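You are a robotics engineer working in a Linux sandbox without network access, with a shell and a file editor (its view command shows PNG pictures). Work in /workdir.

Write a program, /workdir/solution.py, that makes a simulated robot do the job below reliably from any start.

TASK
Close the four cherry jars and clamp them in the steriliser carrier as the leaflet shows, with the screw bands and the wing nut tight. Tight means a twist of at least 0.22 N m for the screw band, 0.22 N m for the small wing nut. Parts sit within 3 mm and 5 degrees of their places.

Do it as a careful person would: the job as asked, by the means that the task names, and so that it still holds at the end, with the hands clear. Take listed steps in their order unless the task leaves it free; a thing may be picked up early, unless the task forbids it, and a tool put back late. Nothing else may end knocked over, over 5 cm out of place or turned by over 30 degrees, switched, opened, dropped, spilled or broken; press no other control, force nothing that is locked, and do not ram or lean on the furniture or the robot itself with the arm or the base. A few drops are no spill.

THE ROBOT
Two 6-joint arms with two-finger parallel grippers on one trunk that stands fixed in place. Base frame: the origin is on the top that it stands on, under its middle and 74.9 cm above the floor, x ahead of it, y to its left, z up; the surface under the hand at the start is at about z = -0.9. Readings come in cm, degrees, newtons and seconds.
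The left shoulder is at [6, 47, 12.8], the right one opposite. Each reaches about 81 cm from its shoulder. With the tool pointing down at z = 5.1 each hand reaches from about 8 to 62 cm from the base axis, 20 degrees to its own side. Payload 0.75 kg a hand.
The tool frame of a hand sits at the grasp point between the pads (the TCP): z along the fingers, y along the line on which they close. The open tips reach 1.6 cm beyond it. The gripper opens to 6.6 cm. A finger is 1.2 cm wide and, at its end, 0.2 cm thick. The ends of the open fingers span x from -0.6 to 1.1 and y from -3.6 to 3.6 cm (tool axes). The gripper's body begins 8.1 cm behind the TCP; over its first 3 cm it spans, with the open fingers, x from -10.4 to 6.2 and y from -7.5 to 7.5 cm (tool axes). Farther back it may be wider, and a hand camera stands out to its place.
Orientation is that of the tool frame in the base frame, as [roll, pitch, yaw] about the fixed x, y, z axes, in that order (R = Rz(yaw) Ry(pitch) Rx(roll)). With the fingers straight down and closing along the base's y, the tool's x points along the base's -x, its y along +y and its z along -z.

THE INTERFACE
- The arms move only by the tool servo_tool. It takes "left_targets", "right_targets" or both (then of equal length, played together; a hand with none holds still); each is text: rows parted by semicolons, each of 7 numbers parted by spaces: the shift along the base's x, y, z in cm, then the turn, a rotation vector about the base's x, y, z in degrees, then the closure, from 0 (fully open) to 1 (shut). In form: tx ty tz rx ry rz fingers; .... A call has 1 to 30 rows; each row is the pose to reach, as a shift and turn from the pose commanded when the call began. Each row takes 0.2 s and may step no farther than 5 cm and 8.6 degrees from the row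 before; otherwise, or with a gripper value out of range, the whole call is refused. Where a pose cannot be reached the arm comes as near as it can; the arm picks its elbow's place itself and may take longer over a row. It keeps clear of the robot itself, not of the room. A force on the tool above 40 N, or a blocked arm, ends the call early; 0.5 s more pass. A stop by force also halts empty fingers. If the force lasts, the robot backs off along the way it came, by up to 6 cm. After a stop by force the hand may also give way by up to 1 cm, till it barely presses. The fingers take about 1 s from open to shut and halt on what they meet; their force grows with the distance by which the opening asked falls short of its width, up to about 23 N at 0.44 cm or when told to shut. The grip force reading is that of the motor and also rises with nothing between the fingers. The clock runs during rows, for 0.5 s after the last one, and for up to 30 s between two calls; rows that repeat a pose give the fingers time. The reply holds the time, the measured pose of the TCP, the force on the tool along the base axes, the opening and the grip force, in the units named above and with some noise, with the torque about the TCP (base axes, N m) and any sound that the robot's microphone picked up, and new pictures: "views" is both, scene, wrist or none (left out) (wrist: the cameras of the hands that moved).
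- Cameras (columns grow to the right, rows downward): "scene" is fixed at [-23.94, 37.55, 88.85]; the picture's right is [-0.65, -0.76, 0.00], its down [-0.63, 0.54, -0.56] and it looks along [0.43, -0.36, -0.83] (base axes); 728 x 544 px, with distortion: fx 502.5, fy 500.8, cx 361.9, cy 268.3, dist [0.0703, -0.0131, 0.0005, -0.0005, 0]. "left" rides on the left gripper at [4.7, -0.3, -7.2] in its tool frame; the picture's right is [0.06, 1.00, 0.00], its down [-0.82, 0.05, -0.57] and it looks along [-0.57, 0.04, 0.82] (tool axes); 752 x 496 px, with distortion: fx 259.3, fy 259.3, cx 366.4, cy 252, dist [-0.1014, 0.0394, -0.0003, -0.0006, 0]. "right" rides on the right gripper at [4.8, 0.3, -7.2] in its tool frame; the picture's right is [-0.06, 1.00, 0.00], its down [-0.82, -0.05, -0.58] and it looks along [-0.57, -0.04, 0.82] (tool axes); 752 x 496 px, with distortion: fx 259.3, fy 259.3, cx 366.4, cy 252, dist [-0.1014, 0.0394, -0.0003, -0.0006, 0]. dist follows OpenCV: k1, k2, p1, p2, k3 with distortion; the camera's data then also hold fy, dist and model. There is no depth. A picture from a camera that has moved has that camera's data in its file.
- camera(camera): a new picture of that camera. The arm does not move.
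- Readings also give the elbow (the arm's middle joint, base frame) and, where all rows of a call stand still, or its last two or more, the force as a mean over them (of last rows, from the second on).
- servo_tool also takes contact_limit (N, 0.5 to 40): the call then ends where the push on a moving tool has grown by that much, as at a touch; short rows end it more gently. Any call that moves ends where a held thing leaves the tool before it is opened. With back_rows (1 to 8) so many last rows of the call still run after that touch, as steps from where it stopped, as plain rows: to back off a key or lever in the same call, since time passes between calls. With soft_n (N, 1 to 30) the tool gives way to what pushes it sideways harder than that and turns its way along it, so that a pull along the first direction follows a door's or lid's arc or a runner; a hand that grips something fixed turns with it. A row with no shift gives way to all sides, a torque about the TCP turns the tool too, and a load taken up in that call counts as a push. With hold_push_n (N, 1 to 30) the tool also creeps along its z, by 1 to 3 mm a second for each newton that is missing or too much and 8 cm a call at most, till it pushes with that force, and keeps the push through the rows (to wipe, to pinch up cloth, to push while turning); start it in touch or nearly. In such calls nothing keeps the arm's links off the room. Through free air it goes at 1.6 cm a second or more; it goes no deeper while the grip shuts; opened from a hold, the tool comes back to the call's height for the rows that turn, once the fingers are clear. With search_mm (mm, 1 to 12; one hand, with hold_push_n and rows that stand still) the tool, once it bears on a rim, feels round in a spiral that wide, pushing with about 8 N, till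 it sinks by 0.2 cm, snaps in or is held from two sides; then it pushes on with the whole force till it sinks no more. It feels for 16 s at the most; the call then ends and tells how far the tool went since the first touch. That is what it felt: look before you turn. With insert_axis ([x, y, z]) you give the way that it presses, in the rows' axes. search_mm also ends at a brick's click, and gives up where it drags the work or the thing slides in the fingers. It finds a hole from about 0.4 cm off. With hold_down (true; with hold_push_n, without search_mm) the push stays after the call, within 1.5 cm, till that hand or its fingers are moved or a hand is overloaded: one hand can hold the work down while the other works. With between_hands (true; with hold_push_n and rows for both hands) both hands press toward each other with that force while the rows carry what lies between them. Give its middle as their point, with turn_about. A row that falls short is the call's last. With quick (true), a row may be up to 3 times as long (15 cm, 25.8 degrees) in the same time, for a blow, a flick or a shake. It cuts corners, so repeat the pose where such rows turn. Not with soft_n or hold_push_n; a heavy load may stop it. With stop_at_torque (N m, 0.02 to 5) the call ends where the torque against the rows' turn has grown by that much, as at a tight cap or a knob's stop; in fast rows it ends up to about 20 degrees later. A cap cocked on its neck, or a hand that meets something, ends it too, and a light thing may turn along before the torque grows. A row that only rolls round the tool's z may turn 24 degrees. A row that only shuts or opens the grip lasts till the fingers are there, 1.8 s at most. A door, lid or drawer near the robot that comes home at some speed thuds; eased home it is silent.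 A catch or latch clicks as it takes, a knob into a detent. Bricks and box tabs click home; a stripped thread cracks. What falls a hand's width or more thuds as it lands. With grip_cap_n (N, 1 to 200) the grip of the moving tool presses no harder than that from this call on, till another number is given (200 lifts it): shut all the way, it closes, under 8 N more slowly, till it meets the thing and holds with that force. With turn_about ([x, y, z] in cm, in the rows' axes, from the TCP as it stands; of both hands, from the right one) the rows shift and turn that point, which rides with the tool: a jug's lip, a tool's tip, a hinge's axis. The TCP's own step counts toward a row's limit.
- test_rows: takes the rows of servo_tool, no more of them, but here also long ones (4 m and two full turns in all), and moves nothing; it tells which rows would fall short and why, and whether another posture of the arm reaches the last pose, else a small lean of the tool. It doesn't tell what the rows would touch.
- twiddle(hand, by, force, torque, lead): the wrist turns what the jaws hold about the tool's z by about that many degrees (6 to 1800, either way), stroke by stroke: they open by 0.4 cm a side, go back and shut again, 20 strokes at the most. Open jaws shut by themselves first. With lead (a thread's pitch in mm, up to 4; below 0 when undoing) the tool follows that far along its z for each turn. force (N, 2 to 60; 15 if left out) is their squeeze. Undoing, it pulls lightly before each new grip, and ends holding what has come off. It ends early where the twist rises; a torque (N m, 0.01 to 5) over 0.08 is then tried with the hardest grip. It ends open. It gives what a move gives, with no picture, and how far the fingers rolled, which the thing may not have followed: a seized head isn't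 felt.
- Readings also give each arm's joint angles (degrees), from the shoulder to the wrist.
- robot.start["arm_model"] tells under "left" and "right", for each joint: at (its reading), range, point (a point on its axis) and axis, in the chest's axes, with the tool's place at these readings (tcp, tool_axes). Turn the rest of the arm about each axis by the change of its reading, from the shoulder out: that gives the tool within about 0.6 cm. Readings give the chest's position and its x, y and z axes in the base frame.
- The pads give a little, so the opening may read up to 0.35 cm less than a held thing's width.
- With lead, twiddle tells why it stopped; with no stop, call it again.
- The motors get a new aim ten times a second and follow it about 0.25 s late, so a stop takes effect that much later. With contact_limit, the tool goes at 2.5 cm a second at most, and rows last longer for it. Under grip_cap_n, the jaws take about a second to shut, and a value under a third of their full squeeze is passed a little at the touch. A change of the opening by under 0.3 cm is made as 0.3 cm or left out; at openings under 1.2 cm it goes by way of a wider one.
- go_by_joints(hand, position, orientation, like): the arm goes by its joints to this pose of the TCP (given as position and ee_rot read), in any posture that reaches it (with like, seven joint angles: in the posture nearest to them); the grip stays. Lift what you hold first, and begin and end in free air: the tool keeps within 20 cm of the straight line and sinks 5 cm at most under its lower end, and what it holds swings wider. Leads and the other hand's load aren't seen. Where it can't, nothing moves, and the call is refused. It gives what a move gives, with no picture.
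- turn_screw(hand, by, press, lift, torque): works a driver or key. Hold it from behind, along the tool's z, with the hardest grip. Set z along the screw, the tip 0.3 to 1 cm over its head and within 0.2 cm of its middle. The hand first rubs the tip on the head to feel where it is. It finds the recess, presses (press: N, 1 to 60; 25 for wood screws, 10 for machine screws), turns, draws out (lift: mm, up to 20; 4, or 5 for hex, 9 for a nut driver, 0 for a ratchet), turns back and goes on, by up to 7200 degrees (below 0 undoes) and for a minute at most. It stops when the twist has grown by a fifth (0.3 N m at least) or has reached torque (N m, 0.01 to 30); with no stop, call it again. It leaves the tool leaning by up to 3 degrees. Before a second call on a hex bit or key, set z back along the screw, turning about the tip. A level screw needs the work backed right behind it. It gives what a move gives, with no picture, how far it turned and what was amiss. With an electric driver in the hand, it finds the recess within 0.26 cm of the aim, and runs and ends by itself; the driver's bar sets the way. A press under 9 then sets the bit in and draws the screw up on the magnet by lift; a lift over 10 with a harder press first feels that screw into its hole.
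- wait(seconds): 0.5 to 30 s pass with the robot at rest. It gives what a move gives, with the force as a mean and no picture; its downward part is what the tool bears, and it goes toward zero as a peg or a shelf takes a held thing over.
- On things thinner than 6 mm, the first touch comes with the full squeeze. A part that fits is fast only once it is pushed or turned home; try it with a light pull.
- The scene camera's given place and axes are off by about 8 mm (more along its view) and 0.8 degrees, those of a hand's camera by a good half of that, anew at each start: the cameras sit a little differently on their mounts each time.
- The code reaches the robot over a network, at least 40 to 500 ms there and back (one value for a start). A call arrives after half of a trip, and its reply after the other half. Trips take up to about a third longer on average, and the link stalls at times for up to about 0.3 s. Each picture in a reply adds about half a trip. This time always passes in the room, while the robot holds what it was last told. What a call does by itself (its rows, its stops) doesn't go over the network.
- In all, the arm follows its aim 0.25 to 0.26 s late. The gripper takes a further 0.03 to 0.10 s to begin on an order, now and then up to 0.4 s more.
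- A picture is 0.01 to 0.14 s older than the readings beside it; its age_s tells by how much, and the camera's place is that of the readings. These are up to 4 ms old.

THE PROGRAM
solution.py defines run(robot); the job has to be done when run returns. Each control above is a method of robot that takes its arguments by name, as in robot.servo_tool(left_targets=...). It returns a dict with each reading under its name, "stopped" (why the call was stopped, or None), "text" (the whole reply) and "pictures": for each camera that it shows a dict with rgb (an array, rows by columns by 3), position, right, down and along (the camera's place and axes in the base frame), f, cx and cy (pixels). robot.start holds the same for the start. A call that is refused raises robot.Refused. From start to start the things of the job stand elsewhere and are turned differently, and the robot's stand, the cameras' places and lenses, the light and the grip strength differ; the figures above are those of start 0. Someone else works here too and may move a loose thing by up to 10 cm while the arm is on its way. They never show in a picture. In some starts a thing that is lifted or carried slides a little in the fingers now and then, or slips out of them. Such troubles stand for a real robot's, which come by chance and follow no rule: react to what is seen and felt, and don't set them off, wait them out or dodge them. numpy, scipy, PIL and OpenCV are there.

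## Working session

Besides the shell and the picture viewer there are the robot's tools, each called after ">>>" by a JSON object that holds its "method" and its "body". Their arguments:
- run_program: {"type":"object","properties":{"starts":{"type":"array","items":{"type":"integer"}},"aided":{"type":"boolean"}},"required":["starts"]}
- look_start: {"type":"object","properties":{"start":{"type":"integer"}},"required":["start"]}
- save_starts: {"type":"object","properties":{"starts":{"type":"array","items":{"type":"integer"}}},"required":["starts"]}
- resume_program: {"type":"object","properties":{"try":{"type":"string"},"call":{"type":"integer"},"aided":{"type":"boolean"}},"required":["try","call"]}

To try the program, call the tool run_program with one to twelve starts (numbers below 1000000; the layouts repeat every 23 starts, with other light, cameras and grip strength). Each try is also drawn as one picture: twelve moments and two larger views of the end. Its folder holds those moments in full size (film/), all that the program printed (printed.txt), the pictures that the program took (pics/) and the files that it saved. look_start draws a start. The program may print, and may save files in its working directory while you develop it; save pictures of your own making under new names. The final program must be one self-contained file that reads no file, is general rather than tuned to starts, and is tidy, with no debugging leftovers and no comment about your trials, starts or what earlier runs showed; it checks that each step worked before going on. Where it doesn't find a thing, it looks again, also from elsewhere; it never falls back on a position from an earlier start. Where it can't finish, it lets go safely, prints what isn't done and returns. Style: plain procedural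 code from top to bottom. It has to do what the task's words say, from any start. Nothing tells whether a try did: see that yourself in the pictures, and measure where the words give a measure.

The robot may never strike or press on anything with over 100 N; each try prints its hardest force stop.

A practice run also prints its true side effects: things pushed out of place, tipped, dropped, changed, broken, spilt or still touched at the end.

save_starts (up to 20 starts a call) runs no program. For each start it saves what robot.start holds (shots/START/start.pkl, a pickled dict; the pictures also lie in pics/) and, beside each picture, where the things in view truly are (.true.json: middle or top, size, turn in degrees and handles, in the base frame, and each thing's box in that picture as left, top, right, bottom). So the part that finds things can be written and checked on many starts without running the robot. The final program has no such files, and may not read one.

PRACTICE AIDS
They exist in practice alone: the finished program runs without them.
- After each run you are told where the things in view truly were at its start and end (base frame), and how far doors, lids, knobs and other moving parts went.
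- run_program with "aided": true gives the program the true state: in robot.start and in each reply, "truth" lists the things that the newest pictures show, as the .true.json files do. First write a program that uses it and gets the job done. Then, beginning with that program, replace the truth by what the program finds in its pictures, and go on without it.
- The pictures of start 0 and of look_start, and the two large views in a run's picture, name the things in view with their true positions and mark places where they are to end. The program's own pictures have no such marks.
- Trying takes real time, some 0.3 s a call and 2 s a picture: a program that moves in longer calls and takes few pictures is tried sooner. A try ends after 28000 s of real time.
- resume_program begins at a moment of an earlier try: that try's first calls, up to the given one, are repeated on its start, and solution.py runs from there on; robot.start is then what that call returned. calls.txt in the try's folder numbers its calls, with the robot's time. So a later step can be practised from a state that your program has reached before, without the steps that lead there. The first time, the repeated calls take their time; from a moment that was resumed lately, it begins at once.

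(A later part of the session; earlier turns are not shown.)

```bash
cd /workdir; cat src/p2_vision.py; cat dev/t67.py
```

```text
# ---------------------------------------------------------------- the parts

# A finger's outline in the tool frame, with y counted from its pad.
FINGER = np.array([[-0.25, 0, 1.6], [0.8, 0, 1.6], [0.8, 0.2, 1.6], [1.9, 2.2, -3.4],
                   [2.15, 4.3, -4.0], [1.5, 4.3, -8.0], [-2.2, 0, -8.0]])
WELLS = [(4.2, 4.2), (-4.2, 4.2), (-4.2, -4.2), (4.2, -4.2)]


def spokes(corners, count):
    """The lines along a chain of corners, repeated evenly round z."""
    chains = [apply(frame(rotation=Z * 360 * k / count), corners) for k in range(count)]
    return [line for chain in chains for line in zip(chain, chain[1:])]


# Each shape stands on its foot. Its edges are rings (x, y, radius, z, side that shows: 1 near,
# -1 far, 0 both), walls (radius, z from, z to) and lines; its solids are tubes (x, y, inner and
# outer radius, z from, z to). It is sought by its edges at one level, by its tone, or by both.
SHAPES = {
    "carrier": {
        "rings": [(0, 0, 9.725, 0.7, 0)] + [(x, y, r, 2.38, side) for x, y in WELLS for r, side in ((2.885, -1), (3.195, 1))],
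        "walls": [(0.4, 3, 12.3)], "lines": [],
        "solids": [(0, 0, 0, 9.7, 0, 0.68), (0, 0, 0, 0.39, 0, 12.5)] + [(x, y, 2.89, 3.19, 0, 2.38) for x, y in WELLS],
        "level": 2.38, "yaws": range(0, 90, 4), "tone": "pale"},
    "jar": {
        "rings": [(0, 0, 2.8, 0.1, 1), (0, 0, 2.48, 5.66, 0), (0, 0, 2.15, 6.0, -1), (0, 0, 2.16, 7.2, 0), (0, 0, 2.5, 7.2, 0)],
        "walls": [(2.8, 0.5, 5.2)], "lines": [],
        "solids": [(0, 0, 0, 2.78, 0, 5.5), (0, 0, 2.2, 2.48, 7.1, 7.2)],
        "level": 3.0, "yaws": [0], "tone": "red"},
    "stopper": {
        "rings": [(0, 0, 2.49, 1.18, -1), (0, 0, 2.49, 1.0, 1), (0, 0, 2.49, 0.8, 1), (0, 0, 1.66, 1.93, 0)],
        "walls": [], "lines": [],
        "solids": [(0, 0, 0, 2.48, 0.8, 1.18), (0, 0, 0, 1.6, 0, 1.9)],
        "level": 1.15, "yaws": [0], "tone": "pale"},
    "band": {
        "rings": [(0, 0, 2.9, 1.65, -1), (0, 0, 1.9, 1.65, 0), (0, 0, 2.9, 0, 1), (0, 0, 2.72, 0, -1)],
        "walls": [(2.9, 0.1, 1.5)], "lines": [],
        "solids": [(0, 0, 1.91, 2.89, 1.5, 1.65), (0, 0, 2.75, 2.89, 0, 1.65)],
        "level": 1.65, "yaws": [0], "tone": None},
    "cross": {
        "rings": [(0, 0, 1.205, 2.2, 0), (0, 0, 0.445, 2.2, 0)], "walls": [],
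        "lines": spokes([(1.2, 1.08, 0.35), (7.2, 1.08, 0.35), (7.2, -1.08, 0.35), (1.2, -1.08, 0.35)], 4),
        "solids": [(0, 0, 0, 1.19, 0, 2.2)] + [(*direction(a)[:2] * r, 0, 1.06, 0, 0.34)
                                               for a in (0, 90, 180, 270) for r in (1.7, 2.8, 3.9, 5.0, 6.1)],
        "level": 0.35, "yaws": range(0, 90, 4), "tone": "pale"},
    "nut": {
        "rings": [(0, 0, 0.905, 1.4, -1), (0, 0, 0.905, 0, 1), (0, 0, 0.425, 1.4, 0)], "walls": [(0.905, 0.1, 1.4)],
        "lines": [line for y in (-0.26, 0.26) for line in spokes([(1.0, y, 1.33), (2.3, y, 1.75)], 2)],
        "solids": [(0, 0, 0, 0.89, 0, 1.4)] + [(x, 0, 0, 0.25, 0.3, 1.3) for x in (-2.4, -2, -1.6, -1.2, 1.2, 1.6, 2, 2.4)],
        "level": 1.3, "yaws": range(0, 180, 10), "tone": "dark"},
    "leaflet": {
        "rings": [], "walls": [], "lines": spokes([(0, -20, 0), (0, 20, 0)], 1),
        "solids": [(x, y, 0, r, 0, top) for y in np.linspace(-20, 20, 21)
                   for x, r, top in ((1.2, 1.3, 5), (3.2, 1.5, 10), (5.2, 1.7, 17), (8.5, 2.5, 27), (15, 5, 27))],
        "level": 0.0, "yaws": range(-24, 25, 2), "tone": "pale"},
}


def edges_of(kind, eye):
    """Points and tangents along the edges of a shape, as an eye in the shape's frame sees them."""
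    shape = SHAPES[kind]
    points, tangents, lines = [], [], list(shape["lines"])
    for x, y, radius, z, side in shape["rings"]:
        outward = direction(np.linspace(0, 360, int(24 + 12 * radius), endpoint=False))
        ring = outward * radius + (x, y, z)
        shows = ((eye - ring) * outward).sum(1) * side >= 0
        points.append(ring[shows])
        tangents.append(np.cross(Z, outward[shows]))
    for radius, low, high in shape["walls"]:
        if norm(eye[:2]) > radius:
            for side in (-1, 1):
                foot = radius * direction(bearing(eye) + side * np.degrees(np.arccos(radius / norm(eye[:2]))))
                lines.append((foot + low * Z, foot + high * Z))
    for start, end in lines:
        run = np.linspace(start, end, int(norm(end - start) / 0.25) + 3)[1:-1]
        points.append(run)
        tangents.append(np.tile((end - start) / norm(end - start), (len(run), 1)))
    return np.vstack(points), np.vstack(tangents)


def hidden(points, eye, parts):
    """Which points are covered, for that eye, by the solids of the parts."""
    covered = np.zeros(len(points), bool)
    for part in parts:
        inward = inv(part["pose"])
        sight = apply(inward, eye) - apply(inward, points) + 1e-9
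        start = apply(inward, points) + 0.08 * sight / norm(sight, axis=1, keepdims=True)
        for x, y, inner, outer, low, high in SHAPES[part["kind"]]["solids"]:
            enter, leave = np.clip(np.sort((np.array([[low], [high]]) - start[:, 2]) / sight[:, 2], axis=0), 0, 1)
            offset, across = start[:, :2] - (x, y), sight[:, :2]
            closest = np.clip(-(offset * across).sum(1) / (across ** 2).sum(1), enter, leave)
            radii = norm(offset + np.array([enter, closest, leave])[..., None] * across, axis=2)
            covered |= (leave > enter) & (radii[1] < outer) & (radii.max(0) > inner)
    return covered


# ---------------------------------------------------------------- measuring in pictures

def make_view(arm, reply):
    picture = reply["pictures"][arm["hand"]]
    return {"arm": arm, "lens": {key: picture[key] for key in ("f", "fy", "cx", "cy", "dist")},
            "image": cv2.GaussianBlur(picture["rgb"].astype(np.float32), (0, 0), 0.6),
            "joints": inverse(arm["hand"], read_tool(reply, arm["hand"])),
            "opening": reply[arm["hand"] + "_grip_width"]}


def camera_of(view):
    return true_tool(view["arm"], view["joints"]) @ view["arm"]["mount"]


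def project(view, camera, points):
    lens = view["lens"]
    local = apply(inv(camera), points)
    depth = np.maximum(local[..., 2], 0.05)
    x, y = local[..., 0] / depth, local[..., 1] / depth
    k1, k2, p1, p2, k3 = lens["dist"]
    r2 = np.minimum(x * x + y * y, 4.5)
    scale = 1 + r2 * (k1 + r2 * (k2 + r2 * k3))
    return np.stack([lens["cx"] + lens["f"] * (x * scale + 2 * p1 * x * y + p2 * (r2 + 2 * x * x)),
                     lens["cy"] + lens["fy"] * (y * scale + 2 * p2 * x * y + p1 * (r2 + 2 * y * y))], -1)


def sample(image, pixels, how=cv2.INTER_LINEAR):
    pixels = np.clip(pixels, -1e4, 1e4).astype(np.float32)
    return cv2.remap(image, pixels[..., 0], pixels[..., 1], how, borderMode=cv2.BORDER_REPLICATE)


def clear_of_fingers(view):
    """A mask of the pixels that show neither a finger nor the picture's border."""
    mask = np.zeros(view["image"].shape[:2], np.uint8)
    mask[4:-4, 4:-4] = 1
    for side in (-1, 1):
        corners = (FINGER + Y * view["opening"] / 2) * (1, side, 1)
        outline = np.vstack([np.linspace(a, b, 6) for a, b in zip(corners, np.roll(corners, -1, 0))])
        polygon = [np.clip(project(view, view["arm"]["mount"], outline), -1e4, 1e4).round().astype(np.int32)]
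        cv2.fillPoly(mask, polygon, 0)
        cv2.polylines(mask, polygon, True, 0, 9)
    return mask


def visible_edges(view, parts, others=()):
    """The parts' edge points that show in a view, with their pixels and the edges' normals there."""
    camera = camera_of(view)
    points, ahead = [], []
    for part in parts:
        edge, tangents = edges_of(part["kind"], apply(inv(part["pose"]), camera[:3, 3]))
        points.append(apply(part["pose"], edge))
        ahead.append(apply(part["pose"], edge + 0.01 * tangents))
    points = np.vstack(points)
    pixels = project(view, camera, points)
    normals = (project(view, camera, np.vstack(ahead)) - pixels)[:, ::-1] * (1, -1)
    normals /= norm(normals, axis=1, keepdims=True) + 1e-12
    shows = sample(clear_of_fingers(view), pixels[None], cv2.INTER_NEAREST)[0] > 0
    shows &= ~hidden(points, camera[:3, 3], [*parts, *others])
    return points[shows], pixels[shows], normals[shows]


def seek_edges(view, pixels, normals, reach):
    """How far along each normal the likeliest edge lies, in pixels, and how clear it is (0 to 1)."""
    steps = np.arange(-reach - 1.5, reach + 1.51, 0.5)
    line = pixels[:, None] + steps[:, None] * normals[:, None]
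    along = normals[:, None, ::-1] * (1, -1)
    profile = np.mean([sample(view["image"], line + k * along, cv2.INTER_CUBIC) for k in (-1.5, 0, 1.5)], 0)
    slope = np.sqrt(((profile[:, 2:] - profile[:, :-2]) ** 2).mean(2))
    before, here, after, steps = slope[:, :-2], slope[:, 1:-1], slope[:, 2:], steps[2:-2]
    peak = (here >= before) & (here > after) & (here > 2.0)
    best = np.arange(len(pixels)), (peak * np.sqrt(here) * np.exp(-1.4 * (steps / reach) ** 2)).argmax(1)
    fine = 0.25 * (before - after)[best] / np.minimum((before + after - 2 * here)[best], -1e-6)
    return (steps[best[1]] + fine) * peak[best], np.minimum(here[best] / 10, 1) * peak[best]


def best_shift(view, pixels, normals, search):
    """The shift of the whole outline, in pixels, that lays it on the most edges."""
    shifts = np.mgrid[-search:search + 1, -search:search + 1].reshape(2, -1).T
    across, along = (sample(cv2.Scharr(view["image"], -1, *order) / 32, shifts[:, None] + pixels)
                     for order in ((1, 0), (0, 1)))
    slope = ((across + 1j * along) * (normals @ (1, -1j))[:, None])
    match = (slope ** 2).real.mean(2) / ((abs(slope) ** 2).mean(2) + 3.0 ** 2)
    return shifts[(match.mean(1) - 0.1 * (norm(shifts, axis=1) / search) ** 2).argmax()]


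def fit(view, parts, spread, others=(), search=12, reaches=(5, 4, 3, 2, 2), axes=np.eye(3)):
    """Move the parts as one onto their edges in a view.

    spread tells how far off the first part may be, in three shifts and turns along the axes. Returns
    that part's pose, the share of the edges that was found, and the fit's information matrix.
    """
    start = parts[0]["pose"]
    pose, camera = start, camera_of(view)
    axes = np.kron(np.eye(2), axes)
    prior = axes @ np.diag(np.asarray(spread, float) ** -2) @ axes.T
    for turn, reach in enumerate(reaches):
        placed = [dict(part, pose=pose @ inv(start) @ part["pose"]) for part in parts]
        points, pixels, normals = visible_edges(view, placed, others)
        if len(points) < 12:
            return start, 0.0, prior
        if turn == 0:
            offsets, clarity = normals @ best_shift(view, pixels, normals, search), 0.05
        else:
            offsets, clarity = seek_edges(view, pixels, normals, reach)
        rates = ((project(view, camera, points[:, None] + 0.01 * np.eye(3)) - pixels[:, None]) * normals[:, None]).sum(2) / 0.01
        rates = np.c_[rates, np.radians(np.cross(points - pose[:3, 3], rates))]
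        step = np.zeros(6)
        for width in reach * np.array([1, 0.6, 0.4, 0.3, 0.25]):
            weighted = rates.T * clarity / (1 + ((offsets - rates @ step) / width) ** 2)
            information = weighted @ rates + prior
            step = np.linalg.solve(information, weighted @ offsets - prior @ difference(pose, start))
        pose = moved(pose, step[:3], step[3:])
    return pose, np.mean((clarity > 0.3) & (abs(offsets - rates @ step) < 1)), information


def best_fit(view, kind, guesses, spread, others=(), favour=0.0, **options):
    """The pose and share of the best fit of one part from several guesses, the first of them favoured."""
    fits = [fit(view, [{"kind": kind, "pose": guess}], spread, others, **options)[:2] for guess in guesses]
    best = max(fits, key=lambda result: result[1])
    return best if best[1] > fits[0][1] + favour else fits[0]


def fit_seated(view, kind, pose, others):
    """The pose and share of a part that should be at that pose; the nut may be turned, a stopper or band cocked."""
    guesses = [pose @ frame(rotation=Z * yaw) for yaw in (range(0, 180, 10) if kind == "nut" else [0])]
    flat = best_fit(view, kind, guesses, [0.2, 0.2, 0.2, 1, 1, 5], others)
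    if kind not in ("stopper", "band") or flat[1] > 0.8:
        return flat
    guesses = [pose @ frame(direction(way) * 0.015 * slant, direction(way + 90) * slant)
               for slant in (12, 22, 32) for way in range(0, 360, 45)]
    cocked = best_fit(view, kind, guesses, [0.3, 0.3, 0.3, 4, 4, 5], others)
    return cocked if cocked[1] > flat[1] + 0.1 else flat


# ---------------------------------------------------------------- finding parts on the table

CELL = 0.2


def table_map(views, low, high, height):
    """The views seen from straight above at one height: a grid, its edge directions and its tones."""
    xs, ys = np.meshgrid(np.arange(low[0], high[0], CELL), np.arange(low[1], high[1], CELL))
    grid = np.stack([xs, ys, np.full_like(xs, height)], -1)
    total, sums = np.full(xs.shape, 0.06), 0
    for view in views:
        camera = camera_of(view)
        pixels = project(view, camera, grid)
        shows = cv2.erode(sample(clear_of_fingers(view), pixels, cv2.INTER_NEAREST), np.ones((3, 3)))
        weight = shows * ((camera[2, 3] - height) / norm(grid - camera[:3, 3], axis=2)) ** 4
        flat = np.log(cv2.GaussianBlur(sample(view["image"], pixels), (0, 0), 0.7) + 10)
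        slope = (cv2.Scharr(flat, -1, 1, 0) + 1j * cv2.Scharr(flat, -1, 0, 1)) / 32
        edge = (slope ** 2).mean(2) / ((abs(slope) ** 2).mean(2) + 0.035 ** 2)
        red, green, blue = np.moveaxis(flat - view["arm"]["wood"], 2, 0)
        pale = np.clip((blue - red - 0.1) / 0.2, 0, 1)
        crimson = np.clip((red - green - 0.1) / 0.2, 0, 1)
        dark = np.clip((-red - 0.1) / 0.5, 0, 1) * np.clip((blue - red) / 0.2, 0, 1)
        sums = sums + weight * np.array([edge, pale, crimson, dark])
        total += weight
    return grid, dict(zip(("edge", "pale", "red", "dark"), sums / total))


def spot(kind, views, low, high, table):
    """Likely poses of a kind of part on the table between two corners, as (score, pose), best first."""
    shape = SHAPES[kind]
    grid, maps = table_map(views, low, high, table + shape["level"])
    sides = [edges_of(kind, 1e3 * (Z + 0.1 * side * X)) for side in (-1, 1)]
    points, tangents = np.concatenate(sides, axis=1)
    level = abs(points[:, 2] - shape["level"]) < 0.5
    level &= abs(tangents[:, 2]) < 0.5
    half = int((abs(points[:, :2]).max() + 2.4) / CELL)
    cells = np.dstack(np.meshgrid(*[np.arange(-half, half + 1) * CELL] * 2))
    yaws = np.array(shape["yaws"])
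    scores = []
    for yaw in yaws:
        turn = frame(rotation=Z * yaw)
        outline, body = np.zeros(cells.shape[:2], complex), np.zeros(cells.shape[:2], np.uint8)
        column, row, _ = (apply(turn, points[level]) / CELL + half).round().astype(int).T
        np.add.at(outline, (row, column), -(apply(turn, tangents[level]) @ (1, 1j, 0)) ** 2 / max(level.sum(), 1))
        for x, y, inner, outer, _, _ in shape["solids"]:
            radius = norm(cells - apply(turn, (x, y, 0))[:2], axis=2)
            body |= (radius >= inner) & (radius <= outer)
        gap = cv2.distanceTransform(1 - body, cv2.DIST_L2, 3) * CELL
        around = (gap > 0.6) & (gap < 2.3)
        patterns = {"edge": outline, shape["tone"]: body / body.sum() - around / around.sum()}
        cues = [correlate(maps[name], pattern, "same", "fft").real for name, pattern in patterns.items() if name and pattern.any()]
        scores.append(np.maximum(cues, 0).prod(0) ** (1 / len(cues)))
    score, yaw = np.max(scores, 0), yaws[np.argmax(scores, 0)]
    peaks = np.argwhere((score >= cv2.dilate(score, np.ones((35, 35)))) & (score > 0.1))
    found = [(score[r, c], frame((*grid[r, c, :2], table), Z * yaw[r, c])) for r, c in peaks]
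    return sorted(found, key=lambda entry: -entry[0])


def colours_round(view, pose, radii, height):
    """The colours, as logarithms, on level rings round a part's axis."""
    rings = direction(np.arange(0, 360, 10))[:, None] * np.array(radii)[:, None] + height * Z
    return np.log(sample(view["image"], project(view, camera_of(view), apply(pose, rings))) + 10)


def has_its_colour(view, kind, pose):
    """Whether a jar shows red, and no cherries show where a stopper or a band has closed it."""
    colours = colours_round(view, pose, (0.5, 1.0, 1.4), SHAPES[kind]["level"]) - view["arm"]["wood"]
    return kind in ("cross", "nut") or (np.percentile(colours @ (1, -1, 0), 85) > 0.2) == (kind == "jar")


def turned_over(kind, pose):
    """The pose of a part that stands on its head in the same place."""
    return pose @ frame(Z * max(solid[5] for solid in SHAPES[kind]["solids"]), X * 180)


def upside_down(view, kind, pose):
    """Whether a stopper shows its orange rubber ring, or a band its hole at the bottom."""
    if kind == "stopper":
        rim, middle = np.median(colours_round(view, pose, (2.3, 1.0), 1.25) @ (1, 0, -1), 0)
        return rim > middle + 0.4
    upright, inverted = (fit(view, [{"kind": kind, "pose": guess}], [0.2, 0.2, 0.2, 0.5, 0.5, 0.5])[1]
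                         for guess in (pose, turned_over(kind, pose)))
    return inverted > upright - 0.1


# ---------------------------------------------------------------- calibration on the empty carrier

# How far off an arm may be: its six joint zeros, the pose of its base and that of its camera.
ARM_SPREAD = np.array([0.8, 0.3, 0.3, 3.0, 1.5, 2.5, 0.4, 0.4, 0.15, 0.35, 0.35, 0.3, 0.3, 0.3, 0.8, 0.35, 0.3, 0.45])


def note_wood(arm, views):
    """Remember the colour of the table as this arm's camera shows it."""
    arm["wood"] = np.log(np.median([view["image"][:200:4, ::4] for view in views], (0, 1, 2)) + 10)


def set_errors(arm, errors):
    shoulder = frame(SHOULDER[arm["hand"]])
    arm["errors"], arm["offsets"] = errors, errors[:6]
    arm["base"] = shoulder @ frame(errors[6:9], errors[9:12]) @ inv(shoulder)
    arm["mount"] = arm["given mount"] @ frame(errors[12:15], errors[15:])


def solve_errors(arms, sightings, carrier):
    """Set the arms' errors so that all sightings agree on one level carrier, and return its pose."""
    def misfit(values):
        for arm, errors in zip(arms, values[4:].reshape(-1, 18)):
            set_errors(arm, errors * ARM_SPREAD)
        pose = moved(carrier, values[:3], Z * values[3])
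        return np.concatenate([values[4:]] + [root @ difference(camera @ inv(camera_of(view)) @ pose, seen)
                                              for view, camera, seen, root in sightings])

    start = np.concatenate([np.zeros(4)] + [arm["errors"] / ARM_SPREAD for arm in arms])
    values = least_squares(misfit, start, loss="soft_l1", f_scale=3, max_nfev=12).x
    misfit(values)
    return moved(carrier, values[:3], Z * values[3])


def sight_carrier(view, guesses, reaches):
    """Fit the empty carrier in a view from the first guess that works, or return None."""
    for guess in guesses:
        part = {"kind": "carrier", "pose": guess}
        pose, share, information = fit(view, [part], [2, 2, 2, 4, 4, 10], reaches=reaches)
        if share > 0.7 and len(visible_edges(view, [dict(part, pose=pose)])[0]) > 130:
            blurred = inv(inv(information) + np.diag([0.02] * 3 + [0.06] * 3) ** 2)
            return view, camera_of(view), pose, np.linalg.cholesky(blurred).T
    return None


def nearest_turn(pose, like, period):
    """The pose turned about its z by whole periods to come nearest to another."""
    return pose @ frame(rotation=Z * period * round(difference(like, pose)[5] / period))


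def calibrate(arms, views, carrier):
    """Work out the errors of both arms from views of the carrier. Returns its pose, or None."""
    for arm in arms:
        sightings = []
        for view in [view for view in views if view["arm"] is arm and view.get("aimed")] * 2:
            if any(view is sighting[0] for sighting in sightings):
                continue
            centre = carrier[:3, 3]
            guesses = (nearest_turn(pose, carrier, 90) for rise in (0, 1.2, -1.2, 2.4, -2.4)
                       for _, pose in spot("carrier", [view], centre - 18, centre + 18, centre[2] + rise)[:1])
            if sighting := sight_carrier(view, guesses, (10, 10, 8, 6, 4, 3, 2)):
                sightings.append(sighting)
                carrier = solve_errors([arm], sightings, carrier)
        arm["carrier"] = carrier
    for _ in range(2):
        sightings = [sighting for view in views if (sighting := sight_carrier(view, [view["arm"]["carrier"]], (4, 4, 3, 2)))]
        if any(sum(view["arm"] is arm for view, *_ in sightings) < 4 or abs(arm["errors"] / ARM_SPREAD).max() > 6 for arm in arms):
            return None
        carrier = solve_errors(arms, sightings, carrier)
        for arm in arms:
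            arm["carrier"] = carrier
    return carrier
from off import *
import glob, collections
for f in ("p3_motion","p4_task"): exec(open(f"/workdir/src/{f}.py").read())
from multiprocessing import Pool
def work(run):
    C=collections.Counter()
    try: D=loaddev(run)
    except FileNotFoundError: return C
    planned=set()
    for f in D['fits']:
        kind=f['parts'][0]['kind']
        if not f['where'].endswith('inspect') or len(f['parts'])>1 or kind not in('stopper','band'): continue
        v=D['V'][f['n']]; g=f['parts'][0]['pose']
        t=[t for t in v['truth'] if kind in t['name'] and norm(t['centre'][:2]-g[:2,3])<2.5]
        cls='empty' if not t else 'seated' if t[0]['tilt']<5 else 'cocked'
        p,s=fit_seated(v,kind,g,f['others']); ok=s>(0.67 if 'search_seats>inspect' in f['where'] else .4) and has_its_colour(v,kind,p)
        res='none' if not ok else 'sits' if sits_on(kind,p,g) else 'askew'
        C[kind,cls,res]+=1
        if cls=='seated' and res=='askew': print(run,f['n'],kind,difference(p,g),s)
        if res=='askew' and kind not in planned:
            planned.add(kind); cell=D['cells'][max(n for n in D['cells'] if n<=f['n'])]; t0=time.process_time(); r=plan_righting(cell,kind,p)
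            print(run,kind,'tilt %.0f'%tilt(p),r and (r['way'],round(r['merit'],2),r['to'][:3,3]),'cpu %.1f'%(time.process_time()-t0))
    return C
with Pool(2) as P: C=sum(P.map(work,[r.split('/')[-1] for r in sorted(glob.glob('../runs/04[0-4]_*')+glob.glob('../runs/032_*'))],1),collections.Counter())
for k in sorted(C): print(k,C[k])
```

```bash
cd /workdir; cat src/p1_geometry.py; ls runs | tail -30
```

```text
"""Close four cherry jars and clamp them in the steriliser carrier. Units: cm, degrees, newtons."""
import cv2
import numpy as np
from numpy.linalg import inv, norm
from scipy.optimize import least_squares, linear_sum_assignment
from scipy.signal import correlate
from scipy.spatial.transform import Rotation

X, Y, Z = np.eye(3)
ZERO = np.zeros(3)

# The robot.
SIDE = {"left": 1, "right": -1}
SHOULDER = {"left": np.array([6, 47, 12.8]), "right": np.array([6, -47, 12.8])}
MAST = np.array([-1, 0, 0])
UPPER_ARM, FOREARM, HAND = 30.594, 30.0, 20.0
LINKS = ((Z, 0), (Y, UPPER_ARM), (Y, FOREARM), (Z, 0), (Y, HAND), (Z, 0))


# ---------------------------------------------------------------- frames and arm kinematics

def frame(position=ZERO, rotation=ZERO):
    """A 4 x 4 pose from a position and a rotation vector."""
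    pose = np.eye(4)
    pose[:3, :3] = cv2.Rodrigues(np.radians(np.asarray(rotation, float)))[0]
    pose[:3, 3] = position
    return pose


def apply(pose, points):
    return np.asarray(points) @ pose[:3, :3].T + pose[:3, 3]


def difference(pose, base):
    """The shift and turn, in the outer axes, that lead from base to pose."""
    turn = Rotation.from_matrix(pose[:3, :3] @ base[:3, :3].T).as_rotvec(degrees=True)
    return np.r_[pose[:3, 3] - base[:3, 3], turn]


def moved(pose, shift=ZERO, turn=ZERO):
    """The pose shifted, and turned about its own origin, in the outer axes."""
    result = frame(rotation=turn) @ pose
    result[:3, 3] = pose[:3, 3] + shift
    return result


def bearing(vector):
    return np.degrees(np.arctan2(vector[1], vector[0]))


def direction(angle):
    angle = np.radians(angle)
    return np.stack([np.cos(angle), np.sin(angle), 0 * angle], -1)


def tilt(pose):
    return np.degrees(np.arccos(min(pose[2, 2], 1)))


def level(pose):
    return frame(pose[:3, 3], Z * bearing(pose[:, 0]))


def forward(hand, joints):
    pose = frame(SHOULDER[hand])
    for (axis, length), angle in zip(LINKS, joints):
        pose = pose @ frame(rotation=axis * angle)
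        pose[:3, 3] += length * pose[:3, 2]
    return pose


def inverse(hand, pose):
    """Joint angles for a tool pose, elbow up; beyond its reach the arm comes out stretched."""
    wrist = pose[:3, 3] - HAND * pose[:3, 2] - SHOULDER[hand]
    elbow = np.arccos(min((wrist @ wrist - UPPER_ARM ** 2 - FOREARM ** 2) / (2 * UPPER_ARM * FOREARM), 1))
    shoulder = (np.arctan2(norm(wrist[:2]), wrist[2])
                - np.arctan2(FOREARM * np.sin(elbow), UPPER_ARM + FOREARM * np.cos(elbow)))
    swing = np.arctan2(wrist[1], wrist[0])
    rest = Rotation.from_euler("ZY", [swing, shoulder + elbow]).inv() * Rotation.from_matrix(pose[:3, :3])
    return np.degrees(np.r_[swing, shoulder, elbow, rest.as_euler("ZYZ")])


def tool_pose(position, heading, along=-Z):
    """A tool pose with the fingers along a direction and the camera looking toward a heading."""
    axis = np.cross(-Z, along)
    lean = np.degrees(np.arctan2(norm(axis), -along[2]))
    return frame(position, axis * lean / max(norm(axis), 1e-9)) @ frame(rotation=Z * heading) @ frame(rotation=Y * 180)


def true_tool(arm, joints):
    """Where the tool really is at these read joint angles."""
    return arm["base"] @ forward(arm["hand"], joints + arm["offsets"])


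def joints_for(arm, pose):
    """The read joint angles at which the tool really is at this pose."""
    return inverse(arm["hand"], inv(arm["base"]) @ pose) - arm["offsets"]


def read_tool(reply, hand):
    return frame(reply[hand + "_position"],
                 Rotation.from_euler("xyz", reply[hand + "_ee_rot"], degrees=True).as_rotvec(degrees=True))


def read_mount(reply, hand):
    """The hand camera's given pose in the tool frame."""
    picture = reply["pictures"][hand]
    axes = Rotation.from_matrix(np.array([picture["right"], picture["down"], picture["along"]]).T)
    return inv(read_tool(reply, hand)) @ frame(picture["position"], axes.as_rotvec(degrees=True))
034_start57
034_start58
035_start48
036_start48
037_start48
038_start48
039_start48
040_start36
040_start39
040_start41
040_start48
041_start36
041_start39
041_start41
041_start48
042_start36
042_start39
042_start48
043_start36
043_start39
043_start41
043_start48
044_start36
044_start39
044_start41
044_start48
045_start36
045_start39
045_start41
045_start48
```

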